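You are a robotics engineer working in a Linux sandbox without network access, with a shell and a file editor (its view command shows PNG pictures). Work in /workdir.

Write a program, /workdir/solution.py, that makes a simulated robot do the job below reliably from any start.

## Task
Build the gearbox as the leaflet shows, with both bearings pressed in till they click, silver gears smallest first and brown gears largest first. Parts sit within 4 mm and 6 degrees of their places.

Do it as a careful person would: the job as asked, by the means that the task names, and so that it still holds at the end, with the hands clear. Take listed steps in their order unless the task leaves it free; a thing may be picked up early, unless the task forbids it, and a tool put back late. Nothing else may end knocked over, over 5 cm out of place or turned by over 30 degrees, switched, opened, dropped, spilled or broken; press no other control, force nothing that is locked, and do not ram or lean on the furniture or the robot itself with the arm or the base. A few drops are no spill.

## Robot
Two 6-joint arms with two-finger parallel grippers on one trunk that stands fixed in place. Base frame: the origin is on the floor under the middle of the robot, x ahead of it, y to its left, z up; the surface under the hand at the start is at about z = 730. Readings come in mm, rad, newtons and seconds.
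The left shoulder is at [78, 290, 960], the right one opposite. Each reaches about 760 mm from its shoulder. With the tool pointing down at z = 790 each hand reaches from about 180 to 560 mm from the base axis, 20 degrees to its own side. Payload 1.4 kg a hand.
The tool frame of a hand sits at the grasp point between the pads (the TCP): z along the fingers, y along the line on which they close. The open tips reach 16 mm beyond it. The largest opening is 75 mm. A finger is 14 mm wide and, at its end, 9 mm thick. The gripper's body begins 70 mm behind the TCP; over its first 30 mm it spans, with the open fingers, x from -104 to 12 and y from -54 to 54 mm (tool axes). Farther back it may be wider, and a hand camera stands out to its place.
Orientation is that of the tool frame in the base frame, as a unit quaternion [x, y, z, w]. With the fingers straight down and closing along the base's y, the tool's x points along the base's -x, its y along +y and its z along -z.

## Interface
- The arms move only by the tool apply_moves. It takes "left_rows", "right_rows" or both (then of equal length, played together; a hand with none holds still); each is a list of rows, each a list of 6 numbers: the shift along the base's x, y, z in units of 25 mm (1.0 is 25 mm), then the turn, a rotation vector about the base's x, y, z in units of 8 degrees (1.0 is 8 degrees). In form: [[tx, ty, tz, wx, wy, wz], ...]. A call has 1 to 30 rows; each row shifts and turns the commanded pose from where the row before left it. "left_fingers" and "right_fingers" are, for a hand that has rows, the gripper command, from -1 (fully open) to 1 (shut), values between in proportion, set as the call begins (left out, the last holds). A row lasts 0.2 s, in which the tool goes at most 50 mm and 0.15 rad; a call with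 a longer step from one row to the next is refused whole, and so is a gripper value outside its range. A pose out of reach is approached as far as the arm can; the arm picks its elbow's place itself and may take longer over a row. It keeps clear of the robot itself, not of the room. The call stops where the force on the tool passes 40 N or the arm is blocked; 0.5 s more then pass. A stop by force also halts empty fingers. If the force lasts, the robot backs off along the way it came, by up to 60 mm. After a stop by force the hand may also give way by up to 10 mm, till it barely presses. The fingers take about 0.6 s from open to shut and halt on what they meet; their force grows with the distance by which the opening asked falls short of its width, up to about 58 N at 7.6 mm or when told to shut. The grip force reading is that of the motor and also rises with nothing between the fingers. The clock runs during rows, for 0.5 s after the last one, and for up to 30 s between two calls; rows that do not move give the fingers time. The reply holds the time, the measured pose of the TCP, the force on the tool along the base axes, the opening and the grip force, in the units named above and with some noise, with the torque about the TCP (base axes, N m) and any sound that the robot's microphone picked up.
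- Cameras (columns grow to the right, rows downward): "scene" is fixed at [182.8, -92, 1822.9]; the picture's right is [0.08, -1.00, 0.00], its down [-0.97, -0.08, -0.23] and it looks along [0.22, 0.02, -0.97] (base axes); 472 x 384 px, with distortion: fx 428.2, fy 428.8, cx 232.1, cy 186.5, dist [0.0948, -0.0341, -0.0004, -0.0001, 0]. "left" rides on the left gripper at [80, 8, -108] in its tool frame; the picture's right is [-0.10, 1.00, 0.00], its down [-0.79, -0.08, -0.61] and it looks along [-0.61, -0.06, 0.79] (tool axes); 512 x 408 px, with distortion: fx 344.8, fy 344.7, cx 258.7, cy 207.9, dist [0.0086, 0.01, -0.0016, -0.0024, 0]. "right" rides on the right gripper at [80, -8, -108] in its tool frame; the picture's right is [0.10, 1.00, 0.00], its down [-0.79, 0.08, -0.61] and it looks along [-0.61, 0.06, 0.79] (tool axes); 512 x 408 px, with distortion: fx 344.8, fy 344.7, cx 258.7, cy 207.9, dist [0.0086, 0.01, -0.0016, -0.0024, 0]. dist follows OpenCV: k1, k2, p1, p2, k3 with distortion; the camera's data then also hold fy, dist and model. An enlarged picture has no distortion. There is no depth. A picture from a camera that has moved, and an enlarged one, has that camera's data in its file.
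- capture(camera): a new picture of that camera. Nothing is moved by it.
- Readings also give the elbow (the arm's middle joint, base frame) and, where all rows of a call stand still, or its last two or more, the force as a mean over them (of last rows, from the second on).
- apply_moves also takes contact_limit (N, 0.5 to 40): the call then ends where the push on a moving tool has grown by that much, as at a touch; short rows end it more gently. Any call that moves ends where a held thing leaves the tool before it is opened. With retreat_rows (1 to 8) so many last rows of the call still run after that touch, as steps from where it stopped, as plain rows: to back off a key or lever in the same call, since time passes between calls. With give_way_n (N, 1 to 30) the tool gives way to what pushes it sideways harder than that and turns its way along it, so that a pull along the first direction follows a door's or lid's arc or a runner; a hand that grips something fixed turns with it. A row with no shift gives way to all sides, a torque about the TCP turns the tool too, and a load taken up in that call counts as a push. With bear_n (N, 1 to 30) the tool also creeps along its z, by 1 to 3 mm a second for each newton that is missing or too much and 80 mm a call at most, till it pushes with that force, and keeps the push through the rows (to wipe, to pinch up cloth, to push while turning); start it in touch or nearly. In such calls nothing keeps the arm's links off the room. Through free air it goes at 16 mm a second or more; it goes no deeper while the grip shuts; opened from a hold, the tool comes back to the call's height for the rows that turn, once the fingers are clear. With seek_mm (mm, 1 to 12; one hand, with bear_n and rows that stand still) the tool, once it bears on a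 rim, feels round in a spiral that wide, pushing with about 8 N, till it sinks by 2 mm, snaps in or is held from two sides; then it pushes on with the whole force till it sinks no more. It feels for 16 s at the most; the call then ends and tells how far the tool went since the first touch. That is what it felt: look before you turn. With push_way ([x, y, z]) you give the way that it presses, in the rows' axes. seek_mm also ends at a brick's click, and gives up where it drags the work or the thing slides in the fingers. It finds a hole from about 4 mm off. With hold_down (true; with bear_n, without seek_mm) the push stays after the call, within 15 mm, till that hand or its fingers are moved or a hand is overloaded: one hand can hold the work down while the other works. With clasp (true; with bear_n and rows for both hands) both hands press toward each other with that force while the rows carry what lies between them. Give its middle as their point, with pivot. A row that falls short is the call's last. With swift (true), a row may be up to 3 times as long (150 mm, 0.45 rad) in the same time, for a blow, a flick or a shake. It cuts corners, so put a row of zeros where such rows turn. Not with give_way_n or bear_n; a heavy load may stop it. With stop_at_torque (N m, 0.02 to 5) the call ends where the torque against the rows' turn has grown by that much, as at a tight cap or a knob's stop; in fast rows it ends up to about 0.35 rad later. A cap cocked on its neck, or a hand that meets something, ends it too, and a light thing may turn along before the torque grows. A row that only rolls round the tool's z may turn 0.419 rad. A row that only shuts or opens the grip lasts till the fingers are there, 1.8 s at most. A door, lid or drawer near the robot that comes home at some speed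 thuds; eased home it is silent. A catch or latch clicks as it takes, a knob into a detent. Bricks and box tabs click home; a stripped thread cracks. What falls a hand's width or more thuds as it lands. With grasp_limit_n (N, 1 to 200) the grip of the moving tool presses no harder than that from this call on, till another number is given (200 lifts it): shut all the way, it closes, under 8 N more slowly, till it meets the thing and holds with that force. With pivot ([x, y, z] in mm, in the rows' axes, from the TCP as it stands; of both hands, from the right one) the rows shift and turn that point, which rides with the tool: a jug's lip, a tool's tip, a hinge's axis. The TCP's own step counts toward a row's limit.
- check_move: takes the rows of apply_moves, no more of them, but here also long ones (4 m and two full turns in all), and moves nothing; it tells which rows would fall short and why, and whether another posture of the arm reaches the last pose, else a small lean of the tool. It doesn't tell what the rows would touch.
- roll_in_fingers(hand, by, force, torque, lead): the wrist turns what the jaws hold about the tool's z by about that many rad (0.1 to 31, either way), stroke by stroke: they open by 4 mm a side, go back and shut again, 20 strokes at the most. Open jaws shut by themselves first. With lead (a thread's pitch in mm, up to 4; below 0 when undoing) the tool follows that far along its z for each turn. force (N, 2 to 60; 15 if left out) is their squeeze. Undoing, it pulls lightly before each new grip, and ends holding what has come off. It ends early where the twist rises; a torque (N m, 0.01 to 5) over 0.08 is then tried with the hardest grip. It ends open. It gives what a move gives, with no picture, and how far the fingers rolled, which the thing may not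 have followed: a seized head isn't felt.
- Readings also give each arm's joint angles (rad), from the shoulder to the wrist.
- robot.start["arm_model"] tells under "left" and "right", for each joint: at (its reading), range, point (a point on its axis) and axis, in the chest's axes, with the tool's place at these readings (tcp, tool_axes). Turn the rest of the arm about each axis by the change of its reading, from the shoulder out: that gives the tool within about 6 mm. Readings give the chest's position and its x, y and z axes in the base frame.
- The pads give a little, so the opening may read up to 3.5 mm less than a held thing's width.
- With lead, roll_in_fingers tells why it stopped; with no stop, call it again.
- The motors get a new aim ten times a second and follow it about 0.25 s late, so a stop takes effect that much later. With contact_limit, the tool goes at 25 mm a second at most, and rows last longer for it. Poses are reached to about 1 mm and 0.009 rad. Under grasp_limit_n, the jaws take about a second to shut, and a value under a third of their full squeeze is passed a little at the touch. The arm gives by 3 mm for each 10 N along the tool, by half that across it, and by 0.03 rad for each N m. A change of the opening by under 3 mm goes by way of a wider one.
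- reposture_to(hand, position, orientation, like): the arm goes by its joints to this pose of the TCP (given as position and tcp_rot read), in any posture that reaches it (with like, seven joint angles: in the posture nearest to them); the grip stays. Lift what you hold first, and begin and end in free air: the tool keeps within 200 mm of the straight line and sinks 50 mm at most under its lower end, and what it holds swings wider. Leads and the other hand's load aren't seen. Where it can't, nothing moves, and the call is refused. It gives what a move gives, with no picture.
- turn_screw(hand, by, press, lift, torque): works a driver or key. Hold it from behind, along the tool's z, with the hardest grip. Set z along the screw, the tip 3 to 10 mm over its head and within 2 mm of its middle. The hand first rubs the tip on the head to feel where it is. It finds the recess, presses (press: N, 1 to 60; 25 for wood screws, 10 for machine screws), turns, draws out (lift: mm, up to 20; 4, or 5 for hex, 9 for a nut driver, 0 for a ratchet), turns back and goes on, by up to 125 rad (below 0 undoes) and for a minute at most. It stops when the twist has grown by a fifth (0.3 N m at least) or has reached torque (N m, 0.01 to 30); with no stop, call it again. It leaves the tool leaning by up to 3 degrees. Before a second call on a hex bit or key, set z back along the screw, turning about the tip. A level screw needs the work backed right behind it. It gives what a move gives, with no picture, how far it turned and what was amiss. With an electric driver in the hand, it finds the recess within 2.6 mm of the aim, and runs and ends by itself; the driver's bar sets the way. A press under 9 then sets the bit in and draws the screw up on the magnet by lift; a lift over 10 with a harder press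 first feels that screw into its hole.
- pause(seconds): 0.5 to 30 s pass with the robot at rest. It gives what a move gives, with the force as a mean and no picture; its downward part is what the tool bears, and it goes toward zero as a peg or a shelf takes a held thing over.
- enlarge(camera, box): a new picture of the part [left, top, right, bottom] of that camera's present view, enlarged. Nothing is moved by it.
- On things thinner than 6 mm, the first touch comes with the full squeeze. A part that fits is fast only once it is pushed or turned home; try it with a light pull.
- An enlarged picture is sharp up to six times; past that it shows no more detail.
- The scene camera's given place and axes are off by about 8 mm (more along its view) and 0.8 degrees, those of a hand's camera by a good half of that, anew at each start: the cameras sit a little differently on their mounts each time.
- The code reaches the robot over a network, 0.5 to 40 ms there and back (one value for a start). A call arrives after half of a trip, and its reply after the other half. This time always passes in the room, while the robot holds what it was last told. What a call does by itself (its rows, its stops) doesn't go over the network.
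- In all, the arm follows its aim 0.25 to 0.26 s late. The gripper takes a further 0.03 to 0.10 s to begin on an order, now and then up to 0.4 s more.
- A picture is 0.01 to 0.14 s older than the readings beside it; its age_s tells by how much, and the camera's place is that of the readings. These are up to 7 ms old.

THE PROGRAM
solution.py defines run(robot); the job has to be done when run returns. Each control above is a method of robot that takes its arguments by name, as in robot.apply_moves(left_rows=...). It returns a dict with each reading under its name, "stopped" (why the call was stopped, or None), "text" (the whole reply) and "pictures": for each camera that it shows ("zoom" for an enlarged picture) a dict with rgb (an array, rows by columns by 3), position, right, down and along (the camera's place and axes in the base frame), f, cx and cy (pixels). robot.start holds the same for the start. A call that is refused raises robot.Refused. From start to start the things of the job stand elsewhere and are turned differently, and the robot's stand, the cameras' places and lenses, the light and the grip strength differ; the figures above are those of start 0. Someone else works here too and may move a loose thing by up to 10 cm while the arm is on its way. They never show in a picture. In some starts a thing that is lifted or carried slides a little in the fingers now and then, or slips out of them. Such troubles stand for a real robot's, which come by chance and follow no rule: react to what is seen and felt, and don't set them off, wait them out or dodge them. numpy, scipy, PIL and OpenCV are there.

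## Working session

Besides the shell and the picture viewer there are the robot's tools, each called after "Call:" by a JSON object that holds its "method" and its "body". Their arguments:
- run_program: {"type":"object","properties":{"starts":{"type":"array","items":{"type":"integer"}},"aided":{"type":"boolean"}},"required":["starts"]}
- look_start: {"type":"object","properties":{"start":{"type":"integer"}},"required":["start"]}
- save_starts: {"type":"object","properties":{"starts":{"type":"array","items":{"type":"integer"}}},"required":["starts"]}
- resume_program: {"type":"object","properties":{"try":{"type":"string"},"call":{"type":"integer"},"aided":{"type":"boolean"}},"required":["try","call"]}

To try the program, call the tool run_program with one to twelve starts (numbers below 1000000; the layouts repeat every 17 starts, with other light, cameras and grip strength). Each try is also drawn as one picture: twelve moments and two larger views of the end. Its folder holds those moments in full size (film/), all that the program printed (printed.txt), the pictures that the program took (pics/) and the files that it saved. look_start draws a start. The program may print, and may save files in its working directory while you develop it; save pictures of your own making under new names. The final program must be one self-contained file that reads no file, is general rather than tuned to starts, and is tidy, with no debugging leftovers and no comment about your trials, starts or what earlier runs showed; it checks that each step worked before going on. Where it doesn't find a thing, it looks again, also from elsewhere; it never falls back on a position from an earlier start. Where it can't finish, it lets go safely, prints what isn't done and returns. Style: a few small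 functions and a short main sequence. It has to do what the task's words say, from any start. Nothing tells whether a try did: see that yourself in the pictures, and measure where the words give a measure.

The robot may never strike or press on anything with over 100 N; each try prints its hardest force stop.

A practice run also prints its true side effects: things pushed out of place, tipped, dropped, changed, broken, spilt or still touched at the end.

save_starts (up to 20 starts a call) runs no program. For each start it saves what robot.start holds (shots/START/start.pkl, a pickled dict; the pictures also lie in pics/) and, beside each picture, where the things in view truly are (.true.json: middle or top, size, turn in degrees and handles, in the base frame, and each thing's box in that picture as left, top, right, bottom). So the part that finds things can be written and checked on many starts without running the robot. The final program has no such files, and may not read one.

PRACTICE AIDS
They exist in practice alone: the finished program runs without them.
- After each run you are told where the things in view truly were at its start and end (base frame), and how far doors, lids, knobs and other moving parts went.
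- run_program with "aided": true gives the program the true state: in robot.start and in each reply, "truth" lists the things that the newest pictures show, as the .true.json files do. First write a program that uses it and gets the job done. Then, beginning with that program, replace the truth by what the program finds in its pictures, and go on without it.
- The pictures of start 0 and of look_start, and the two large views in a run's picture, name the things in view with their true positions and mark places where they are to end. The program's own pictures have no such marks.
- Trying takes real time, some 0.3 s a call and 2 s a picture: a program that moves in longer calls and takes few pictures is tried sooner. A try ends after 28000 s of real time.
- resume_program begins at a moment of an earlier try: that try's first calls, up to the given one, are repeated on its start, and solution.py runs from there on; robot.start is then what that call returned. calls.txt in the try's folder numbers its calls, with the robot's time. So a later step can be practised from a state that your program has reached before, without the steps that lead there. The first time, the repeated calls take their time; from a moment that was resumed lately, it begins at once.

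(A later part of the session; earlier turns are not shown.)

```bash
cd /workdir; cat src/c_vision.py src/d_arm.py
```

```text
# ---------------------------------------------------------------- seeing

def sample(image, u, v):
    return cv2.remap(image, u.astype(np.float32), v.astype(np.float32), cv2.INTER_LINEAR)


class View:
    """One enlarged picture, with the pose of its camera."""

    def __init__(self, picture, camera):
        self.rgb, self.f, self.camera = np.ascontiguousarray(picture["rgb"]), picture["f"], camera
        self.lens = np.array([[self.f, 0, picture["cx"], 0], [0, self.f, picture["cy"], 0], [0, 0, 1, 0]])
        image = cv2.GaussianBlur(np.sqrt(self.rgb.astype(np.float32) / 255 + 0.02), (0, 0), 1.0)
        self.slope = gx, gy = cv2.Sobel(image, -1, 1, 0, scale=1 / 8), cv2.Sobel(image, -1, 0, 1, scale=1 / 8)
        power = (gx * gx + gy * gy).mean(2) + 1e-12
        soft = sum(cv2.GaussianBlur(slope, (0, 0), 3) ** 2 for slope in self.slope).mean(2)
        crisp = np.maximum(power - soft, 0)
        self.faint = float(np.clip(2 * np.sqrt(np.quantile(power, 0.4)), 0.003, 0.006))
        self.field = np.dstack([(gx * gx - gy * gy).mean(2), (2 * gx * gy).mean(2), power])
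        self.field *= (crisp / (crisp + self.faint ** 2) / power)[..., None]
        self.hide([])

    @property
    def eye(self):
        return self.camera[:3, 3]

    def hide(self, lumps):
        """Leaves out what these convex lumps cover."""
        self.shown = np.ones(self.rgb.shape[:2], np.float32)
        for lump in lumps:
            hull = cv2.convexHull(self.pixels(lump).clip(-9999, 9999).astype(np.int32))
            cv2.fillConvexPoly(self.shown, hull, 0)
        self.shown = cv2.erode(self.shown, np.ones((7, 7)), borderValue=0)
        field = self.field * self.shown[..., None]
        self.levels = [np.dstack([cv2.GaussianBlur(field[..., :2], (0, 0), blur), self.shown])
                       for blur in (3.0, 1.5, 0.3)]

    def pixels(self, points):
        image = carry(self.lens @ inv(self.camera), points)
        return image[..., :2] / np.maximum(image[..., 2:], 1)

    def on_plane(self, pixels, z):
        rays = np.c_[(pixels - self.lens[:2, 2]) / self.f, np.ones(len(pixels))] @ self.camera[:3, :3].T
        return self.eye + rays * ((z - self.eye[2]) / np.minimum(rays[:, 2], -0.05))[:, None]

    def trace(self, edges, poses):
        """Pixel places and pixel directions of the edges, for each pose."""
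        matrix = (self.lens @ inv(self.camera) @ poses).astype(np.float32)
        edges = edges.astype(np.float32)
        point, way = matrix[..., :3] @ edges[:, :3].T + matrix[..., 3:], matrix[..., :3] @ edges[:, 3:].T
        u, v = point[:, 0] / point[:, 2], point[:, 1] / point[:, 2]
        return u, v, way[:, 0] - u * way[:, 2], way[:, 1] - v * way[:, 2]

    def cosines(self, thing, poses):
        return (unit(self.eye - carry(poses, thing.middle)) * poses[:, :3, 2]).sum(1).clip(-1, 1)

    def rate(self, thing, poses, level=2, most=400):
        """For each pose, how well the picture shows the thing's edges there, from 0 to 1."""
        poses = thing.facing(poses, self.eye)
        cosines, shares = self.cosines(thing, poses), []
        for group, edges in enumerate(thing.outline):
            chosen = RANDOM.permutation(len(edges))[:most // len(thing.outline)]
            visible = thing.visible(group, cosines)[:, chosen]
            u, v, du, dv = self.trace(edges[chosen], poses)
            field = sample(self.levels[level], u, v) * visible[..., None]
            match = (field[..., 0] * (dv * dv - du * du) - field[..., 1] * 2 * du * dv) / (du * du + dv * dv + 1e-9)
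            shares.append(match.sum(1) / np.maximum(field[..., 2].sum(1), thing.shown * visible.sum(1) + 1e-3))
        return np.prod(np.maximum(shares, 0.01), 0) ** (1 / len(shares)) if level else np.mean(shares, 0)

    def offsets(self, pixels, normals, reach):
        """How far along its normal the nearest clear edge lies from each pixel, and how sure that is."""
        steps = np.arange(-reach - 1, reach + 1.1, 0.5)
        u, v = (pixels[:, axis, None] + steps * normals[:, axis, None] for axis in (0, 1))
        gx, gy = (sample(slope, u, v) for slope in self.slope)
        nx, ny = normals[:, 0, None, None], normals[:, 1, None, None]
        across, along = norm(gx * nx + gy * ny, axis=2) / 1.73, norm(gy * nx - gx * ny, axis=2) / 1.73
        inner = across[:, 1:-1]
        peak = (inner > across[:, :-2]) & (inner >= across[:, 2:]) & (inner > 2 * along[:, 1:-1])
        merit = peak * inner / (inner + 0.01) * np.exp(-(steps[1:-1] / reach) ** 2)
        row, best = np.arange(len(pixels)), merit.argmax(1) + 1
        before, top, after = across[row, best - 1], across[row, best], across[row, best + 1]
        offset = steps[best] + 0.25 * (before - after) / np.minimum(before - 2 * top + after, -1e-9)
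        weight = (merit.max(1) > 0) * top ** 2 / (top ** 2 + self.faint ** 2) * sample(self.shown, u, v).min(1)
        return np.where(weight > 0, offset, 0), weight

    def snap(self, thing, placed, reaches=(3, 2, 2), stiffness=10.0):
        """Draws the thing's edges onto those of the picture; stiffness holds its turn back."""
        for reach in reaches:
            placed = thing.facing(placed, self.eye)
            cosine = self.cosines(thing, placed[None])
            edges = np.vstack([edges[thing.visible(group, cosine)[0] > 0] for group, edges in enumerate(thing.outline)])
            if len(edges) < 10:
                break
            u, v, du, dv = (values[0] for values in self.trace(edges, placed[None]))
            normals = unit(np.c_[-dv, du])
            offset, weight = self.offsets(np.c_[u, v], normals, reach)
            local = carry(inv(self.camera) @ placed, edges[:, :3])
            pull = np.c_[normals, -(normals * local[:, :2]).sum(1) / local[:, 2]] * self.f / local[:, 2:]
            pull, about = pull @ self.camera[:3, :3].T, carry(placed, thing.middle)
            slope = np.c_[pull, np.cross(carry(placed, edges[:, :3]) - about, pull)]
            step = np.zeros(6)
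            for _ in range(4):
                trust = weight / (1 + ((offset - slope @ step) / (0.3 * reach)) ** 2)
                step = np.linalg.solve(slope.T @ (slope * trust[:, None]) + np.diag([0.01] * 3 + [stiffness] * 3),
                                       slope.T @ (trust * offset))
            placed = nudged(placed, about, step[:3], np.degrees(step[3:]))
        return placed

    def scatter(self, thing, poses, pixels):
        """The poses, each jolted so that the thing's edges move by about so many pixels."""
        about = carry(poses, thing.middle)
        ray = about - self.eye
        step = pixels * norm(ray[0]) / self.f
        noise = RANDOM.normal(size=(len(poses), 7)) * step * RANDOM.random((len(poses), 1))
        return nudged(poses, about, noise[:, :3] + ray * noise[:, 6:] / thing.size * 0.7,
                      np.degrees(noise[:, 3:6] / thing.size) * (1.6, 1.6, 1))

    def climb(self, thing, poses, rounds, likely=None):
        """Lets each guess climb to a better score, and thins them out from round to round."""
        for level, pixels, brood, keep in rounds:
            family = self.scatter(thing, np.repeat(poses, brood, 0), pixels)
            family[::brood] = poses
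            scores = self.rate(thing, family, level, 120 + 60 * level) * (likely(family) if likely else 1)
            scores = scores.reshape(-1, brood)
            poses = family[np.arange(len(poses)) * brood + scores.argmax(1)][np.argsort(-scores.max(1))[:keep]]
        return poses

    def fit(self, thing, poses, likely=None):
        """The best pose near these guesses, with its score first."""
        poses = poses[np.argsort(-self.rate(thing, poses, 0, 100))[:30]]
        poses = self.climb(thing, poses, ((0, 4, 20, 20), (1, 3, 25, 12), (1, 2, 40, 8), (1, 1.5, 40, 4)), likely)
        poses = np.array([self.snap(thing, guess, (4, 3, 2, 2)) for guess in poses])
        scores = self.rate(thing, poses)
        return scores.max(), poses[scores.argmax()]

    def follow(self, thing, placed, slack):
        """The score and pose of the thing, which should be within about slack mm of the given pose."""
        count = int(min(300 + 20 * slack ** 2, 5000))
        spread = RANDOM.normal(size=(count, 6)) * RANDOM.random((count, 1)) ** 0.5
        poses = nudged(placed, carry(placed, thing.middle), 0.7 * slack * spread[:, :3],
                       min(slack * 15 / thing.size, 4) * spread[:, 3:])
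        guesses = [self.fit(thing, poses)[1], self.snap(thing, placed, (8, 5, 3, 2, 2))]
        scores = self.rate(thing, np.array(guesses))
        return scores.max(), guesses[scores.argmax()]

    def colour_share(self, thing, poses):
        """For each pose, the share of the thing's face that has the thing's colour."""
        if thing.colour is None:
            return np.ones(len(poses))
        u, v = np.moveaxis(self.pixels(carry(poses, thing.patches)), -1, 0)
        red, green, blue = np.moveaxis(sample(self.rgb, u, v).astype(np.float32) + 1, -1, 0)
        brown = (blue < 0.42 * red) & (green < 0.68 * red) & (green > 1.3 * blue)
        is_red = (green < 0.62 * red) & (green < 1.35 * blue + 8)
        shown = sample(self.shown, u, v)
        right = {"brown": brown, "red": is_red, "silver": blue > 0.6 * red, "shiny": ~brown & ~is_red}[thing.colour]
        return (right * shown).sum(1) / (shown.sum(1) + 0.5)

    def believes(self, thing, score, placed):
        return score > thing.good and self.colour_share(thing, placed[None])[0] > 0.5

    def spots(self, thing, count):
        """Random spots where edges are dense, and the heading along which the edges run there."""
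        field = cv2.GaussianBlur(self.field, (0, 0), 9)
        busy = (field[..., 2] - thing.curved * norm(field[..., :2], axis=2)) * self.shown
        weight = np.maximum(busy - 0.12, 0).ravel() ** 2 + 1e-9
        v, u = np.divmod(RANDOM.choice(busy.size, count, p=weight / weight.sum()), busy.shape[1])
        grain = np.arctan2(field[v, u, 1], field[v, u, 0]) / 2
        pixels, along = np.c_[u, v] + RANDOM.random((count, 2)), np.c_[-np.sin(grain), np.cos(grain)]
        return pixels, heading(self.on_plane(pixels + along, TABLE) - self.on_plane(pixels, TABLE))

    def search(self, thing, allowed=None, count=8000):
        """Likely poses of the thing at rest anywhere in the picture, the best first, each with its score."""
        pixels, grain = self.spots(thing, count)
        found = []
        for rests in thing.rests(grain + RANDOM.normal(0, 4, count) + RANDOM.choice((0, 180), count)):
            middle = carry(rests, thing.middle)
            poses = pose(self.on_plane(pixels, TABLE + middle[:, 2] + RANDOM.normal(3, 5, count)) - middle) @ rests
            poses = poses[(self.colour_share(thing, poses) > 0.3) & (allowed(poses[:, :3, 3]) if allowed else True)]
            if not len(poses):
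                continue
            poses = apart(thing, poses[np.argsort(-self.rate(thing, poses, 0, 60))], 5)[:100]
            poses = self.climb(thing, poses, ((0, 5, 20, 50), (0, 4, 25, 30), (1, 3, 30, 20), (1, 3, 30, 12)), thing.resting)
            for guess in apart(thing, poses, 20)[:2]:
                score, placed = self.fit(thing, self.scatter(thing, np.repeat(guess[None], 100, 0), 3), thing.resting)
                lowest = carry(placed, np.vstack(thing.body()))[:, 2].min() - TABLE
                if -25 < lowest < 35 and self.believes(thing, score + 0.1, placed):
                    found.append((score, placed))
        return sorted(found, key=lambda result: -result[0])


def apart(thing, poses, step):
    """The first of the poses in each square of this size."""
    squares = np.floor(carry(poses, thing.middle)[:, :2] / step) @ (1, 1e4)
    return poses[np.sort(np.unique(squares, return_index=True)[1])]


# ---------------------------------------------------------------- an arm

DETAIL = 4.5                # pixels to the mm, at the most
TIPS = np.array([[0.0, 0, 12]])


def camera_pose(picture):
    result = pose(picture["position"])
    result[:3, :3] = Rotation.from_matrix(np.c_[picture["right"], picture["down"], picture["along"]]).as_matrix()
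    return result


def hand_lumps(opening):
    """The fingers' thin ends, their flaring roots, the body and the camera, as lumps in the tool frame."""
    end = [(x, y, z) for z, thick, xs in ((16, 3, (-7, 6)), (-12, 8, (-26, 7))) for x in xs for y in (0, thick)]
    root = end[4:] + [(x, y, -60) for x in (-60, 8) for y in (0, 28)]
    boxes = (((-108, 16), (-58, 58), (-66, -130)), ((62, 98), (-28, 28), (-90, -126)))
    return ([(np.array(lump) + (0, opening / 2, 0)) * (1, side, 1) for lump in (end, root) for side in (1, -1)]
            + [np.array([(x, y, z) for x in xs for y in ys for z in zs], float) for xs, ys, zs in boxes])


class Arm:
    """One arm with its camera. Its readings are corrected by what the pictures have shown."""

    def __init__(self, robot, name):
        self.robot, self.name, self.reply = robot, name, robot.start
        self.side = 1 if name == "left" else -1
        self.base = np.array([60.0, 300.0 * self.side, 960.0])
        picture = robot.start["pictures"][name]
        self.f, self.centre = picture["f"], np.array([picture["cx"], picture["cy"]])
        self.read_camera = camera_pose(picture)
        self.mount = self.read_mount = inv(self.read_tool()) @ self.read_camera
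        self.shift, self.lean = np.zeros(3), np.zeros(3)
        self.gauged = self.clicked = False
        self.held, self.grip = None, None       # the part in the fingers, and its pose in the tool frame
        self.depth = 30.0                       # how far the hand must go straight up to come free

    def read_tool(self):
        rotation = Rotation.from_quat(self.reply[self.name + "_tcp_rot"]).as_rotvec(degrees=True)
        return pose(self.reply[self.name + "_position"], rotation)

    @property
    def opening(self):
        return self.reply[self.name + "_width"]

    @property
    def slant(self):
        return np.degrees(np.arctan2(-self.grip[0, 2], -self.grip[2, 2]))

    @property
    def tool(self):
        return self.corrected(self.read_camera @ inv(self.mount))

    def corrected(self, tools, sign=1):
        about = tools[..., :3, 3]
        return nudged(tools, about, sign * self.shift, sign * carry(turn("z", heading(about - self.base)), self.lean))

    def settle_error(self, true_tool):
        read = self.read_camera @ inv(self.mount)
        self.shift = true_tool[:3, 3] - read[:3, 3]
        self.lean = carry(turn("z", -heading(read[:3, 3] - self.base)), rotation_of(true_tool @ inv(read)))

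    def strain(self, tools):
        """How near the joints are to their ends at these poses: 0 is easy, above 1 is out of reach."""
        tools = self.corrected(tools, -1)
        x, z = tools[..., :3, 0], tools[..., :3, 2]
        wrist = tools[..., :3, 3] - 166.7 * z - 44 * x - self.base
        out = unit(wrist * (1, 1, 0))
        left = np.cross((0, 0, 1), out)
        pitch = np.arctan2((z * out).sum(-1), -z[..., 2])
        link = np.sin(pitch)[..., None] * out - np.cos(pitch)[..., None] * (0, 0, 1)
        far, high = ((wrist - 73.7 * link) * out).sum(-1) - 20, (wrist - 73.7 * link)[..., 2]
        span = np.hypot(far, high)
        bend = np.arccos(np.clip((span ** 2 - 264 ** 2 - 252.2 ** 2) / (2 * 264 * 252.2), -1, 1))
        shoulder = np.arctan2(far, high) - np.arctan2(252.2 * np.sin(bend), 264 + 252.2 * np.cos(bend))
        ahead = np.cross(left, link)
        roll = np.arctan2((np.cross(ahead, x) * z).sum(-1), (ahead * x).sum(-1))
        nod = np.pi - pitch - shoulder - bend - 0.24
        return np.max([(span - 470) / 44, (200 - span) / 60, (abs(nod) - 1.3) / 0.2, (abs(roll) - 1.5) / 0.48,
                       (shoulder - 1.6) / 0.4, (-0.5 - shoulder) / 0.5, (abs((z * left).sum(-1)) - 0.5) / 0.45,
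                       (200 - norm(tools[..., :2, 3], axis=-1)) / 40, 0 * span], axis=0)

    def send(self, rows, **options):
        rows = (np.array(rows, float) / ((25,) * 3 + (8,) * 3)).tolist()
        self.note(self.robot.apply_moves(**{self.name + "_rows": rows}, **options))
        return self.reply["stopped"]

    def note(self, reply):
        self.reply = reply
        self.clicked |= "snap" in reply["text"] or "click" in reply["text"]
        self.read_camera = self.read_tool() @ self.read_mount

    def rest(self, seconds):
        self.note(self.robot.pause(seconds=seconds))

    def polar(self, tool):
        spoke = tool[:3, 3] - self.base
        return np.r_[heading(spoke), norm(spoke[:2]), spoke[2], rotation_of(turn("z", -heading(spoke)) @ tool @ DOWN)]

    def from_polar(self, values):
        spoke = np.stack([values[..., 1], 0 * values[..., 1], values[..., 2]], -1)
        return pose(self.base) @ turn("z", values[..., 0]) @ pose(spoke, values[..., 3:]) @ DOWN

    def move(self, target, pace=1.0, **options):
        """Goes to the pose, easing in and out, on an arc round the arm's base. Tells what stopped it."""
        start, end = self.polar(self.tool), self.polar(target)
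        for count in range(1, 200):
            share = (1 - np.cos(np.linspace(0, np.pi, count + 1))) / 2
            path = self.from_polar(start + np.outer(share, end - start))
            rows = np.c_[np.diff(path[:, :3, 3], axis=0), rotation_of(path[1:] @ inv(path[:-1]))]
            if norm(rows[:, :3], axis=1).max() < 42 * pace and norm(rows[:, 3:], axis=1).max() < 8.3:
                break
        for first in range(0, count, 30):
            if self.send(rows[first:first + 30], **options):
                break
        return self.reply["stopped"]

    def travel(self, target, pace=1.0, **options):
        """A move through free air, after which the arm has come to rest."""
        stretched = max(self.strain(target), self.strain(self.tool)) > 0.6
        if self.move(target, pace * (0.5 if stretched else 1), **options):
            raise Setback(f"the {self.name} arm was stopped: {self.reply['stopped']}")
        self.rest(2.0 if stretched else 0.5)

    def nudge(self, goal, share=1.0, limit=14):
        """A slow move of that share of the way to the goal, which ends at a touch."""
        step = np.r_[(goal - self.tool)[:3, 3], rotation_of(goal @ inv(self.tool))] * share
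        count = int(min(max(norm(step[:3]) / 4.5, norm(step[3:]) / 3) + 1, 30))
        stopped = self.send([step / count] * count, contact_limit=limit)
        if self.strain(self.tool) > 0.6:
            self.rest(1.5)
        return stopped

    def bear_down(self, force, **options):
        self.send(np.zeros((10, 6)), bear_n=force, push_way=[0, 0, -1], **options)

    def open(self, opening):
        if self.held:
            self.held.pose, self.held = self.tool @ self.grip, None
        self.send(np.zeros((3, 6)), **{self.name + "_fingers": max(1 - opening / 37.5, -1)})

    def shut(self, part):
        self.held, self.grip = part, inv(self.tool) @ part.pose
        self.grip[1, 3] -= carry(self.grip, (0, 0, part.grip_height))[1]
        self.send(np.zeros((5, 6)), **{self.name + "_fingers": 1})

    def held_lumps(self, tool):
        return [carry(tool @ self.grip, lump) for lump in self.held.body()] if self.held else []

    def lumps(self):
        *fingers, body, _ = hand_lumps(self.opening)
        return [carry(self.tool, lump) for lump in fingers + [body[::2]]] + self.held_lumps(self.tool)

    def park(self):
        home = self.from_polar(np.array([45.0 * self.side, 200, 40, 0, 0, 0]))
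        if norm((home - self.tool)[:3, 3]) > 40:
            self.move(home)

    def view_pose(self, point, distance, swing=0.0):
        """A tool pose from which the camera has the point in the free half of its picture."""
        pitch, extra = (grid.ravel() for grid in np.meshgrid(np.arange(0, 50, 5.0), np.arange(0, 200, 10.0)))
        tools = turn("z", heading(point - self.base) + swing) @ turn("y", -pitch) @ DOWN
        sight = np.outer(distance + extra, unit(np.array([0, -0.3, 1]))) @ self.mount[:3, :3].T + self.mount[:3, 3]
        tools[:, :3, 3] = point - np.einsum("nij,nj->ni", tools[:, :3, :3], sight)
        cost = pitch + extra / 3 + 1000 * np.maximum(self.strain(tools) - 0.5, 0) + 1e4 * (tools[:, 2, 3] < SAFE + 16)
        return tools[cost.argmin()]

    def look(self, points=None, width=100):
        """A picture of at least that width, enlarged round the points or else round the upper middle."""
        middle = np.array([256.0, 0])
        if points is not None:
            local = carry(inv(self.tool @ self.mount), points)
            pixels = local[:, :2] / np.maximum(local[:, 2:], 20) * self.f + self.centre
            middle = (pixels.min(0) + pixels.max(0)) / 2
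            width = min(max(*np.ptp(pixels, axis=0) * (1, 1.25), width, 512 * self.f / DETAIL / local[:, 2].mean()), 510)
        size = np.array([width, width / 1.25])
        corner = np.clip(middle - size / 2, 0, (512, 408) - size)
        picture = self.robot.enlarge(camera=self.name, box=np.r_[corner, corner + size].round().tolist())
        picture = picture["pictures"]["zoom"]
        self.read_camera = camera_pose(picture)
        view = View(picture, self.tool @ self.mount)
        view.hide(self.lumps())
        return view

    def gauge_fingers(self):
        """Finds where the fingers truly are for the camera."""
        fingers = Fingers(self.opening)
        view = self.look(carry(self.tool, np.vstack(fingers.outline)[:, :3]))
        view.hide([])
        guesses = self.tool @ pose(RANDOM.normal(0, 4.5, (3000, 3)))
        guesses = guesses[np.argsort(-view.rate(fingers, guesses, 0))[:6]]
        fits = np.array([view.snap(fingers, guess, (8, 5, 3, 2, 2), 1e12) for guess in guesses])
        scores = view.rate(fingers, fits)
        if scores.max() > fingers.good:
            self.mount, self.gauged = inv(fits[scores.argmax()]) @ view.camera, True
```

```bash
cd /workdir; cat src/e_bench.py src/f_plan.py
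```

```text
# ---------------------------------------------------------------- what is on the table

GRID = np.array([[1.0, 0, 0], [0, 1, 700], [0, 0, 1]])      # from the table's x and y to a map's pixels
GRID_SIZE = (1100, 1400)


def map_values(image, points):
    u, v = np.moveaxis(points[..., :2] + GRID[:2, 2] + 0.5, -1, 0).astype(int)
    return image[v.clip(0, GRID_SIZE[1] - 1), u.clip(0, GRID_SIZE[0] - 1)]


class Bench:
    """The arms, and what they have seen of the housing, the parts and the table."""

    def __init__(self, robot):
        self.arms = [Arm(robot, "left"), Arm(robot, "right")]
        self.housing, self.parts = Housing(), leaflet_parts()
        self.clutter = np.ones(GRID_SIZE[::-1], np.float32)

    def use(self, arm):
        for other in self.arms:
            if other is not arm:
                other.park()
        return arm

    def nearest_arm(self, point):
        return self.use(min(self.arms, key=lambda arm: norm(point - arm.base)))

    def seat(self, part):
        return self.housing.pose @ part.seat

    def in_reach(self, points):
        """Whether the points lie where the parts are laid out round the housing."""
        x, y, _ = np.moveaxis(points - self.housing.pose[:3, 3], -1, 0)
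        return (-170 < x) & (x < 325) & (abs(y) < 430)

    def look(self, arm, thing=None, margin=0.0, width=100):
        """A picture round the thing, in which the built-in parts and a held part don't count."""
        points = None if thing is None else np.vstack(thing.lumps())
        if margin:
            points = np.vstack([points + margin * step for step in np.vstack([np.eye(3), -np.eye(3)])])
        view = arm.look(points, width)
        if thing is None or thing is self.housing:
            view.hide(arm.lumps() + [lump for part in self.parts if part.fitted for lump in part.lumps()])
        return view

    def gauge(self, arm, seen):
        """Corrects the arm's readings by the pose in which its camera has seen the housing."""
        self.housing.pose = pose(self.housing.pose[:3, 3], (0, 0, heading(seen[:3, 0])))
        arm.settle_error(self.housing.pose @ inv(seen) @ arm.tool)

    def sight_housing(self, arm, slack):
        view = self.look(arm, self.housing, slack)
        score, seen = view.follow(self.housing, self.housing.pose, slack)
        if score > self.housing.good:
            self.gauge(arm, seen)
        return score > self.housing.good

    def find_housing(self, arm):
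        self.use(arm)
        for x, y in ((400, 0), (340, 100), (460, -100), (460, 100), (340, -100), (400, 0)):
            known = self.housing.pose is not None
            arm.travel(arm.view_pose(self.housing.place if known else np.array([x, y, TABLE]), 420, y / 10))
            if not arm.gauged:
                arm.gauge_fingers()
            found = arm.look(None, 510).search(self.housing)
            if found:
                if not known:
                    self.housing.pose = pose(np.r_[found[0][1][:2, 3], TABLE])
                self.gauge(arm, found[0][1])
                arm.travel(arm.view_pose(self.housing.place, 320))
                if self.sight_housing(arm, 12) and arm.gauged:
                    return
        raise Setback(f"the {arm.name} hand's camera did not find the housing and its own fingers")

    def track(self, arm, part, slack, grace=0.13):
        """Looks closely at the part where it should be, and tells whether it is there."""
        view = self.look(arm, part, slack + 6)
        score, seen = view.follow(part, part.pose, slack)
        if view.believes(part, score + grace, seen):
            part.pose, part.score = part.steadied(seen, np.eye(4)), score
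            return True
        return False

    def scan(self, arm, view, parts):
        """Searches the picture for these parts. A find at a new place is checked from close up."""
        finds = [(score, part, seen) for part in parts for score, seen in view.search(part, self.in_reach)]
        for score, part, seen in sorted(finds, key=lambda find: -find[0]):
            middle, before = carry(seen, part.middle), part.pose
            rivals = [other for other in self.parts if other is not part and other.pose is not None
                      and norm(other.place - middle) < other.radius + part.radius - 3]
            same = before is not None and norm(part.place - middle) < 30
            if part not in parts or any(rival.score > score for rival in rivals):
                continue
            if before is not None and not same and score < max(part.good, part.score - 0.1):
                continue
            part.pose = seen
            if same or self.track(arm, part, 3, 0):
                parts = [other for other in parts if other is not part]
                for rival in rivals:
                    rival.pose = rival.pose if rival.fitted else None
            else:
                part.pose = before

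    def note_clutter(self, view):
        """Enters the picture's edges in the map of the table."""
        to_picture = (view.lens @ inv(view.camera) @ pose((0, 0, TABLE + 6)))[:, [0, 1, 3]] @ inv(GRID)
        layers = np.dstack([cv2.GaussianBlur(view.field[..., 2], (0, 0), 2), view.shown])
        layers = cv2.warpPerspective(layers, to_picture, GRID_SIZE, flags=cv2.INTER_LINEAR | cv2.WARP_INVERSE_MAP)
        self.clutter = np.where(layers[..., 1] > 0.9, layers[..., 0], self.clutter)

    def survey(self, wanted, near=None):
        """Looks over the table, cell by cell and then from other sides, till the wanted parts are found."""
        for shift, swing in ((0, 0), (-60, 25), (45, -25)):
            cells = [self.housing.pose[:3, 3] + (x + shift, y * side + shift * side / 2, 0) for side in (1, -1)
                     for x, y in ((-60, 90), (-60, 270), (90, 270), (240, 270), (240, 90), (90, 90))]
            for cell in cells if near is None else sorted(cells, key=lambda cell: norm(cell - near)):
                missing = [part for part in wanted if part.pose is None]
                if not missing and (near is not None or swing):
                    return
                arm = self.nearest_arm(cell)
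                arm.travel(arm.view_pose(cell, 340, swing * arm.side))
                view = self.look(arm, width=300)
                self.note_clutter(view)
                self.scan(arm, view, [part for part in self.parts if part.pose is None])
# ---------------------------------------------------------------- planning

MARGINS = ((0, HOPELESS), (2, 15), (4, 6), (8, 2), (16, 1), (28, 0.5))


def fill(corners, step):
    """Points throughout a lump of eight corners."""
    points = np.reshape(corners, (2, 2, 2, 3)).astype(float)
    for axis in range(3):
        first, last = np.moveaxis(points, axis, 0)
        points = np.moveaxis(np.linspace(first, last, int(norm(last - first, axis=-1).max() / step) + 2), 0, axis)
    return points.reshape(-1, 3)


def hand_points(opening):
    """Points throughout the fingers, the gripper's body and its camera, in the tool frame."""
    return np.vstack([fill(lump, step) for lump, step in zip(hand_lumps(opening), (6, 6, 12, 12, 16, 16))])


def raised(tools, height):
    return pose(np.multiply.outer(height, (0, 0, 1))) @ tools


def aloft(arm, tools, points):
    """The poses, drawn back till the points are at a safe height and the arm is at ease."""
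    lowest = carry(tools, points)[..., 2].min(-1)
    way = unit((0, 0, 0.5) - tools[..., :3, 2])
    tools = pose(way * (np.maximum(SAFE - lowest, 0) / way[..., 2])[..., None]) @ tools
    for _ in range(8):
        inward = unit((arm.base - tools[..., :3, 3]) * (1, 1, 0))
        easier = arm.strain(pose(8 * inward) @ tools) < np.where(arm.strain(tools) > 0.6, arm.strain(tools) - 0.1, 0)
        tools = pose(8 * inward * easier[..., None]) @ tools
    return tools


class Relief:
    """Height maps of all that the hand must not touch, grown by each of the margins."""

    def __init__(self, bench, but):
        things = [bench.housing] + [part for part in bench.parts if part is not but and part.pose is not None]
        lumps = sorted((lump for thing in things for lump in thing.lumps()), key=lambda lump: lump[:, 2].max())
        x, y = np.meshgrid(*(np.arange(size, dtype=np.float32) - GRID[axis, 2] - bench.housing.pose[axis, 3]
                             for axis, size in enumerate(GRID_SIZE)))
        self.maps, self.clutter = [], bench.clutter
        for margin, _ in MARGINS:
            self.maps.append(TABLE + 2.5 * np.maximum(np.maximum(x - 315, abs(y) - 410) + margin, 0))
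            for lump in lumps:
                hull = cv2.convexHull(np.round(lump[:, :2] + GRID[:2, 2]).astype(np.int32))
                cv2.fillConvexPoly(self.maps[-1], hull, lump[:, 2].max())
                cv2.polylines(self.maps[-1], [hull], True, lump[:, 2].max(), 2 * margin + 1)

    def cost(self, points):
        """For each set of points, how close it comes to things, and how cluttered the table is under it."""
        close = sum(price * (points[..., 2] < map_values(heights, points)).any(-1)
                    for heights, (_, price) in zip(self.maps, MARGINS))
        return close + 8 * (map_values(self.clutter, points) * (points[..., 2] < TABLE + 12)).max(-1)


def strain_cost(arm, tools, rise):
    strain = np.maximum(arm.strain(tools), arm.strain(raised(tools, rise)))
    return 30 * np.maximum(strain - 0.3, 0) ** 2 + 1.5 * strain + HOPELESS * (strain > 1)


def effort(arm, relief, tools, opening, rise):
    """The cost of coming down on each pose from so much above it."""
    cost = strain_cost(arm, tools, rise)
    able, points = cost < HOPELESS, hand_points(opening)
    if able.any():
        near = raised(tools[able], rise)
        high = aloft(arm, near, points[::5])
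        between = carry(0.6 * near + 0.4 * high, points[::2])
        cost[able] += (relief.cost(carry(tools[able], points)) + 0.3 * relief.cost(between)
                       + HOPELESS * (arm.strain(high) > 1))
    return cost


def seat_effort(bench, arm, relief, part, holds):
    """For each hold, the least cost of taking the part to its seat, and the pose it then has there."""
    seats = bench.seat(part) @ turn("z", np.arange(0, 360, 10 if part.round else 180))
    tools = raised(seats[:, None] @ holds, 6)
    cost = effort(arm, relief, tools, part.width + 8, part.entry)
    return cost.min(0), seats[cost.argmin(0)]


def plan_pick(bench, part, arms, tried, detour):
    """The cost, the arm and the hold (the tool's pose in the part's frame) of the best way to take the part.
    A hold in which it can't well go to its seat costs the detour of setting it down and taking it anew."""
    relief, plans = Relief(bench, part), []
    slants, holds = part.holds()
    tools = part.pose @ holds
    for arm in arms:
        onward = seat_effort(bench, arm, relief, part, holds[0])[0] + part.slant_cost(slants)
        cost = (effort(arm, relief, tools, part.width + 14, part.rise(part.pose)) + np.minimum(onward, detour)
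                + angle_between(tools, arm.tool) / 60 + tilt_of(tools @ DOWN) / 30)
        for tool in tried:
            cost += 10 * np.exp(-(angle_between(tools, tool) / 25) ** 2 - (norm(part.place - tool[:3, 3]) / 60) ** 2)
        plans.append((cost.min(), arm, holds.reshape(-1, 4, 4)[cost.argmin()]))
    return min(plans, key=lambda plan: plan[0])


def plan_spot(bench, arm, part, laid):
    """The best free place at which to set the held part down, to be taken again from there."""
    relief, body = Relief(bench, part), np.vstack(part.body())
    spots = bench.housing.pose[:3, 3] + [(x, y, 0) for x in range(-80, 240, 16) for y in range(-320, 340, 16)]
    room = cv2.distanceTransform(((bench.clutter < 0.3) & (relief.maps[0] <= TABLE)).astype(np.uint8), cv2.DIST_L2, 5)
    places = (pose(spots[map_values(room, spots) > 18])[:, None] @ turn("z", np.arange(0, 360, 20)) @ laid)
    places = places.reshape(-1, 4, 4)
    cost = np.maximum(28 - map_values(room, carry(places, body[::3])).min(1), 0) ** 2 / 25
    slants, holds = part.holds()
    above_table = carry(laid @ holds[::3], hand_points(part.width + 14)[::3])[..., 2].min(-1) > 0
    ways = []
    for taker in bench.arms:
        onward = seat_effort(bench, taker, relief, part, holds[0])[0] + part.slant_cost(slants) + HOPELESS * ~above_table
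        for best in np.argsort(onward, axis=None)[:8]:
            again = places @ holds[::3].reshape(-1, 4, 4)[best]
            ways.append(onward.flat[best] + strain_cost(taker, again, 30))
    grips = turn("z", np.arange(0, 360, 5)) @ inv(arm.grip)
    tools = places @ (grips[(laid @ grips)[:, 2, 2].argmin()] if part.round else grips[0])
    cost += np.min(ways, axis=0)
    shortlist = np.argsort(cost + strain_cost(arm, tools, 30) + RANDOM.random(len(cost)))[:400]
    cost = cost[shortlist] + effort(arm, relief, raised(tools[shortlist], 3), part.width + 14, 30)
    return tools[shortlist[cost.argmin()]] @ arm.grip
```

```bash
cd /workdir; cat src/g_skills.py; cat dev/x_log.py src/x_log.py 2>/dev/null; cat dev/mk.py dev/lg.sh dev/lv.py dev/lib.py; ls dev runs
```

```text
# ---------------------------------------------------------------- handling a part

def steer(arm, aim, points, tolerance, tries=5):
    """Looks and moves in turn till these points of the tool are over those of the pose that aim gives.
    The joints stick, so small errors of height and angle are let be. Tells how far off it ends."""
    for done in range(tries + 1):
        goal = aim()
        shifts, angle = carry(goal, points) - carry(arm.tool, points), angle_between(goal, arm.tool)
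        spare = np.clip(shifts[:, 2].mean(), -3, 2)
        off = max(norm(shifts[:, :2], axis=1).max(), abs(shifts[:, 2].mean()) - 3.5, angle / 1.8)
        if off < tolerance * (1 + 0.15 * done) or done == tries:
            return off
        arm.nudge(raised(goal, -spare), 1.0 if off > 5 else 0.8)


def load_points(arm, opening):
    return np.vstack([hand_points(opening)] + arm.held_lumps(np.eye(4)))


def rise_clear(arm):
    """Goes straight up till the hand is free, then back to a safe height."""
    points = load_points(arm, arm.opening)
    lack = SAFE - carry(arm.tool, points)[:, 2].min()
    if lack > 8:
        arm.move(raised(arm.tool, min(arm.depth + 6, lack)), 0.3)
        arm.travel(aloft(arm, arm.tool, points), 0.6)


def come_over(bench, arm, goal, rise):
    """Travels to the safe height over the goal."""
    bench.use(arm).travel(aloft(arm, raised(goal, rise), load_points(arm, arm.opening)), 0.6 if arm.held else 1.0)
    arm.depth = rise


def look_over(bench, arm, part):
    """Brings the map up to date round the part, which may have been moved."""
    gauged = norm(part.place - bench.housing.place) < 190 and bench.sight_housing(arm, 15)
    if not bench.track(arm, part, 18):
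        raise Lost(part)
    if not gauged:
        lift = TABLE - np.vstack(part.lumps())[:, 2].min()
        arm.shift[2] += lift
        part.pose = raised(part.pose, lift)
    view = bench.look(arm, part, 90)
    view.hide(arm.lumps() + part.lumps())
    bench.scan(arm, view, [other for other in bench.parts if other is not part and not other.fitted])
    bench.note_clutter(view)


def reach_for(bench, arm, part, like, hold, rise):
    """Steers the open fingers down to their hold on the part."""
    def aim(height, slack=5):
        if not bench.track(arm, part, slack):
            raise Lost(part)
        return raised(part.turned_like(part.pose, like) @ hold, height)

    arm.nudge(aim(rise + 3, 10))
    if steer(arm, lambda: aim(rise), TIPS, 2.0) > 5:
        raise Setback(f"the hand did not get over the {part.name}")
    miss = (part.turned_like(part.pose, like) @ hold - arm.tool)[:3, 3]
    for _ in range(4):
        arm.nudge(pose(miss) @ arm.tool)
        miss = (aim(0) - arm.tool)[:3, 3]
        if abs(miss[2]) < part.leeway and norm(miss[:2]) < 3:
            return
        miss *= 0.8
    raise Setback(f"the fingers did not get down round the {part.name}")


def pick(bench, part, tried, detour):
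    """Takes the part and lifts it. Gives the arm that holds it."""
    _, arm, hold = plan_pick(bench, part, bench.arms, tried, detour)
    come_over(bench, arm, part.pose @ hold, part.rise(part.pose))
    arm.open(part.width + 14)
    look_over(bench, arm, part)
    cost, _, hold = plan_pick(bench, part, [arm], tried, detour)
    tried.append(part.pose @ hold)
    if cost > HOPELESS:
        raise Setback(f"there is no way to take the {part.name}")
    come_over(bench, arm, part.pose @ hold, part.rise(part.pose))
    reach_for(bench, arm, part, part.pose, hold, arm.depth)
    arm.shut(part)
    rise_clear(arm)
    check_hold(arm)
    return arm


def check_hold(arm):
    """Finds how the part sits in the fingers."""
    part = arm.held
    if arm.opening < 0.4 * part.width:
        raise Lost(part)
    view = arm.look(np.vstack(arm.held_lumps(arm.tool)), 200)
    view.hide([])
    for slack in (4, 15):
        expected = arm.tool @ arm.grip
        score, seen = view.follow(part, expected, slack)
        if view.believes(part, score + 0.13, seen):
            arm.grip = inv(arm.tool) @ part.steadied(seen, expected)
            return
    raise Setback(f"can't tell how the {part.name} sits in the fingers")


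def place(bench, arm, part, seat):
    """Takes the held part to its seat, lowers it till it rests there and lets go."""
    like = seat @ inv(arm.grip)

    def aim(height, slack=4):
        if not bench.sight_housing(arm, slack):
            raise Setback("lost sight of the housing")
        return raised(part.turned_like(bench.seat(part), like @ arm.grip) @ inv(arm.grip), height)

    come_over(bench, arm, like, part.entry)
    arm.nudge(aim(part.entry + 8, 15))
    for _ in range(3):
        check_hold(arm)
        steer(arm, lambda: aim(part.entry), carry(arm.grip, part.guides), 1.0, 6)
        arm.nudge(raised(arm.tool, -part.entry - 6), limit=15)
        height = (arm.tool - aim(0))[2, 3]
        if height > part.proud + 2:
            arm.bear_down(15, seek_mm=4)
            height = (arm.tool - aim(0))[2, 3]
        if height < part.proud + 2:
            arm.open(part.width + 8)
            return rise_clear(arm)
        arm.move(raised(arm.tool, part.entry + 8 - height), 0.2)
    raise Setback(f"the {part.name} did not go in")


def set_down(bench, arm, laid):
    """Puts the held part on a free spot of the table."""
    part = arm.held
    goal = plan_spot(bench, arm, part, laid) @ inv(arm.grip)
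    come_over(bench, arm, goal, 30)
    bench.sight_housing(arm, 15)
    arm.nudge(raised(goal, 25))
    arm.nudge(raised(goal, -15), limit=8)
    arm.depth = part.rise(laid)
    arm.open(part.width + 14)
    rise_clear(arm)


def misfit(bench, arm, part):
    """Looks how the part lies: its shift from its seat, and its tilt."""
    if not bench.sight_housing(arm, 8):
        raise Setback("lost sight of the housing")
    if not bench.track(arm, part, 8):
        raise Lost(part)
    return part.place - carry(bench.seat(part), part.middle), tilt_of(part.pose)


def press(bench, arm, part):
    """Pushes a bearing home with both fingertips, till it clicks."""
    opening = 1.3 * part.radius
    tools = bench.seat(part) @ part.holds(part.height)[1].reshape(-1, 4, 4)
    cost = effort(arm, Relief(bench, part), tools, opening, 10) + (tilt_of(tools @ DOWN) / 10) ** 2
    hold = inv(bench.seat(part)) @ tools[np.argmin(cost + angle_between(tools, arm.tool) / 30)]

    def aim(slack=4):
        if not bench.sight_housing(arm, slack):
            raise Setback("lost sight of the housing")
        return raised(bench.seat(part) @ hold, 10)

    come_over(bench, arm, bench.seat(part) @ hold, 10)
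    arm.open(opening)
    arm.nudge(aim(10))
    steer(arm, aim, TIPS, 1.5)
    arm.nudge(raised(arm.tool, -22), limit=12)
    if not arm.clicked:
        arm.bear_down(30)
    rise_clear(arm)


def recover(bench, part, laid):
    """Brings the arms to a safe height and sets down what they still hold."""
    for arm in bench.arms:
        if arm.held and arm.opening < 0.4 * part.width:
            arm.open(part.width + 14)
        rise_clear(arm)
        if arm.held:
            set_down(bench, arm, laid)


def install(bench, part):
    """Brings the part to its seat and sees that it sits. Tells whether it does."""
    tried, detour, near = [], 14.0, None
    for _ in range(7):
        laid = np.eye(4)
        try:
            if part.pose is None:
                bench.survey([part], near)
            if part.pose is None:
                return False
            arm = pick(bench, part, tried, detour)
            laid, arm.clicked = part.laid(part.pose), False
            cost, seats = seat_effort(bench, arm, Relief(bench, part), part, inv(arm.grip)[None])
            if cost[0] + part.slant_cost(arm.slant) > detour + 5:
                set_down(bench, arm, laid)
                detour = min(2 * detour, 60)
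                continue
            place(bench, arm, part, seats[0])
            shift, tilt = misfit(bench, arm, part)
            if isinstance(part, Bearing):
                press(bench, arm, part)
                shift, tilt = misfit(bench, arm, part)
            part.fitted = norm(shift) < 3 and tilt < 4.5
            if part.fitted:
                return True
        except Setback as setback:
            print(f"Trying again: {setback}.")
            recover(bench, part, laid)
            if isinstance(setback, Lost):
                near, part.pose = part.place, None
    return False


def run(robot):
    bench = Bench(robot)
    for arm in bench.arms:
        bench.find_housing(arm)
    bench.survey(bench.parts)
    for part in bench.parts:
        if not install(bench, part):
            break
    for arm in bench.arms:
        arm.park()
# ---- development logging (not part of the final program)
import pickle as _pk, time as _t, os as _os, builtins as _b, traceback as _tb
cv2.setNumThreads(1); np.set_printoptions(precision=1,suppress=True,linewidth=200)
_out=open('log.txt','w'); _os.makedirs('v',exist_ok=True); _S=dict(n=0,t=0,calls=0,bench=None)
def _log(*a): _b.print('%6.1f'%_S['t'],*a,file=_out,flush=True)
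def print(*a): _log('PRINT',*a)
def _wrap(owner,name,before=None,after=None):
    f=owner[name] if isinstance(owner,dict) else getattr(owner,name)
    def g(*a,**k):
        if before: before(*a,**k)
        r=f(*a,**k)
        if after: after(r,*a,**k)
        return r
    owner.__setitem__(name,g) if isinstance(owner,dict) else setattr(owner,name,g)
def _look(v,arm,*a,**k):
    _S['n']+=1; v.n=_S['n']
    _pk.dump(dict(jpg=cv2.imencode('.jpg',v.rgb,[1,95])[1],f=v.f,cx=v.lens[0,2],cy=v.lens[1,2],camera=v.camera,tool=arm.tool,w=arm.opening,h=arm.name),open('v/%d.pkl'%v.n,'wb'))
_wrap(Arm,'look',after=_look)
def _follow(r,v,th,placed,slack):
    _pk.dump((th.name,r[1],placed,r[0],slack,np.packbits(v.shown>0)),open('v/%d.fit'%v.n,'wb'))
    _log('  see#%d'%v.n,th.name,'%.2f'%r[0],'c%.1f'%v.colour_share(th,r[1][None])[0],carry(r[1],th.middle),'d',carry(r[1],th.middle)-carry(placed,th.middle),'tilt %.1f'%tilt_of(r[1]))
_wrap(View,'follow',after=_follow)
def _send(r,arm,rows,**o):
    p=arm.reply; _S['t']=p['time']; rows=np.array(rows,float); extra=[l for l in p['text'].split('\n') if not l.startswith(('time','left','right','chest','stopped','picture')) and ':' in l or 'seek' in l]
    _log(' ',arm.name[0],'rows',len(rows),rows.sum(0),o or '','->',arm.tool[:3,3],'F',np.array(p[arm.name+'_force']),'w',arm.opening,'s%.2f'%arm.strain(arm.tool),('STOP '+r.split(': ',1)[-1][:32]) if r else '',*extra)
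_wrap(Arm,'send',after=_send)
_G=globals()
def _plan(r,bench,part,*a,**k):
    T=part.pose@r[2]; _log(' plan',part.name,'cost %.1f'%r[0],r[1].name,'slant %.0f'%np.degrees(np.arctan2(-r[2][2,0],-r[2][2,2])),'pitch %.0f'%(180-tilt_of(T)),'head %.0f'%heading(-T[:3,0]),'at',part.place)
_wrap(_G,'plan_pick',after=_plan)
_wrap(_G,'steer',after=lambda r,*a,**k:_log(' steer off %.2f'%r))
_wrap(_G,'misfit',after=lambda r,b,a,p,*x:_log(' MISFIT',p.name,*r))
_wrap(_G,'check_hold',after=lambda r,arm,*a:_log(' hold',arm.held.name,carry(arm.grip,(0,0,arm.held.grip_height)),'slant %.1f side %.1f'%(arm.slant,np.degrees(arm.grip[1,2])),'w',arm.opening))
for _n in('pick','place','press','install','set_down','drag'):
    if _n in _G: _wrap(_G,_n,before=lambda *a,_n=_n,**k:_log('==',_n,*[x.name for x in a if hasattr(x,'name')],'calls',_S['calls']))
_wrap(Bench,'survey',before=lambda *a,**k:_log('== survey'),after=lambda r,b,*a,**k:_log(' map','; '.join(f"{p.name} {None if p.pose is None else np.round(p.place).astype(int)} {p.score:.2f}" for p in b.parts if not p.fitted)))
_wrap(Bench,'__init__',after=lambda r,b,*a:_S.update(bench=b))
class _Counter:
    def __init__(s,r): s._r=r
    def __getattr__(s,n):
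        f=getattr(s._r,n)
        if not callable(f) or isinstance(f,type): return f
        def g(*a,**k): _S['calls']+=1; return f(*a,**k)
        return g
_run=run
def run(robot):
    t=_t.time()
    try: _run(_Counter(robot))
    except Exception: _log(_tb.format_exc()); _b.print('CRASH')
    b=_S['bench']; _log('END real %.0f'%(_t.time()-t),'cpu %.0f'%_t.process_time(),'calls',_S['calls'],'fitted',sum(p.fitted for p in b.parts),'housing',b.housing.pose[:3,3]); cv2.imwrite('clutter.png',(b.clutter*255).astype(np.uint8))
import glob,sys
src=''.join(open(f).read() for f in sorted(glob.glob('/workdir/src/[a-y]_*.py')))
for f in sys.argv[1:]: src+='\n\n'+open(f).read()
open('/workdir/solution.py','w').write(src.rstrip('\n')+'\n'); compile(src,'s','exec'); print(src.count('\n'),'lines')
#!/bin/bash
# lg.sh RUN [from-pattern] [lines]: the log without free-air moves
f=$(ls -d /workdir/runs/$1* | tail -1)/log.txt
awk -v p="${2:-== install}" 'index($0,p){s=1} s&&!(/ rows /&&!/\{/&&!/stop/)' $f | sed -e "s/{'contact_limit': \([0-9]*\)}/L\1/" -e 's/  */ /g' -e 's/\[ /[/g' | cut -c1-230 | head -${3:-100}
from lib import *
import os
run=sorted(glob.glob('/workdir/runs/'+sys.argv[1]+'*'))[-1]; P={p.name:p for p in leaflet_parts()+[Housing()]}; ims=[]
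args=[a for a in sys.argv[2:] if '=' not in a]; opt=dict(a.split('=') for a in sys.argv[2:] if '=' in a); S=float(opt.get('z',1))
for n in args:
    raw=n.endswith('r'); n=n.rstrip('r')
    v=unpack(pickle.load(open(f'{run}/v/{n}.pkl','rb'))); im=draw(v,None,None,S); tag=n
    if os.path.exists(f'{run}/v/{n}.fit') and not raw:
        name,T,T0,sc,slack,sh=pickle.load(open(f'{run}/v/{n}.fit','rb')); draw(v,P[name],T,S,(0,255,0),im); tag+=f' {name} {sc:.2f}'
        v.shown=np.unpackbits(sh)[:v.shown.size].reshape(v.shown.shape); shade(v,im)
    cv2.putText(im,tag,(3,14),0,.5,(0,255,255),1); ims.append(im)
tile(ims,'/workdir/dev/t.png',int(opt.get('c',3)),float(opt.get('s',1)))
import glob, json, pickle, sys, time
src=''.join(open(f).read() for f in sorted(glob.glob('/workdir/src/[a-y]_*.py')))
exec(compile(src,'/workdir/dev/all.py','exec')); open('/workdir/dev/all.py','w').write(src)
from tile import tile
np.set_printoptions(precision=2,suppress=True,linewidth=200)
cv2.setNumThreads(1)
def camT(p):
    T=np.eye(4); T[:3,:3]=Rotation.from_matrix(np.c_[p['right'],p['down'],p['along']]).as_matrix(); T[:3,3]=p['position']; return T
def loadpic(f):
    p=json.load(open(f[:-4]+'.json')); p['rgb']=cv2.imread(f)[:,:,::-1].copy(); return p
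def draw(view,thing,T,s=1,col=(0,255,0),im=None):
    if im is None: im=cv2.resize(view.rgb[:,:,::-1],None,fx=s,fy=s,interpolation=cv2.INTER_CUBIC)
    if thing is None: return im
    T=thing.facing(T,view.eye); c=view.cosines(thing,T[None]); E=np.vstack([e[thing.visible(g,c)[0]>0] for g,e in enumerate(thing.outline)])
    for u in (view.pixels(carry(T,E[:,:3]))+.5)*s-.5:
        if np.abs(u).max()<1e4: cv2.circle(im,(int(u[0]*16),int(u[1]*16)),12,col,-1,cv2.LINE_AA,4)
    return im
def short(n): return n.replace('red-sealed ','').replace('gear shaft','shaft').replace('shaft bridge','bridge')
def unpack(e,w=None):
    v=View(dict(rgb=cv2.imdecode(e['jpg'],1),f=e['f'],cx=e['cx'],cy=e['cy']),e['camera']); v.hide([carry(e['tool'],l) for l in hand_lumps(e['w'])[:4]]); return v
def shade(v,im):
    s=im.shape[1]/v.shown.shape[1]; c=cv2.findContours((v.shown>0).astype(np.uint8),cv2.RETR_LIST,cv2.CHAIN_APPROX_SIMPLE)[0]
    return cv2.drawContours(im,[(k*s).astype(int) for k in c],-1,(255,128,0),1)
def truth(layout):
    T={}
    for f in glob.glob(f'/workdir/shots/{layout%17}/pics/*.true.json'):
        d=json.load(open(f)); d=d if isinstance(d,list) else d.get('things',d)
        for t in d: T[short(t['name'])]=t
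    return T
dev:
G.pkl
K.pkl
P.pkl
P2.pkl
R260.pkl
V.pkl
__pycache__
all.py
ba.py
base.py
edge.py
g1.py
g2.py
g3.py
g4.py
g5.py
geo.py
hmodel.py
hmodel2.py
kin.py
lg.sh
lib.py
lv.py
m0.png
m1.png
m2.png
mk.py
mont.py
t.png
t1.py
t2.png
t2.py
t3.py
t4.py
t5.py
t6.py
t7.py
t8.py
tile.py
truths.py
v1.py
v2.py
v3.py
v3r.py
v3v.py
v4.py
v5.py
v6.py
x_log.py
x_stair.py
x_survey.py

runs:
002_start1
003_start0
004_start0
004_start14
004_start4
004_start5
005_start0
006_start0
007_start0
007_start1
007_start12
008_start5
008_start6
009_start6
010_start6
011_start11
011_start6
012_start0
012_start11
013_start10
013_start11
013_start12
013_start14
013_start2
013_start5
013_start6
013_start7
013_start8
014_start0
014_start11
015_start13
016_start13
017_start0
017_start13
```

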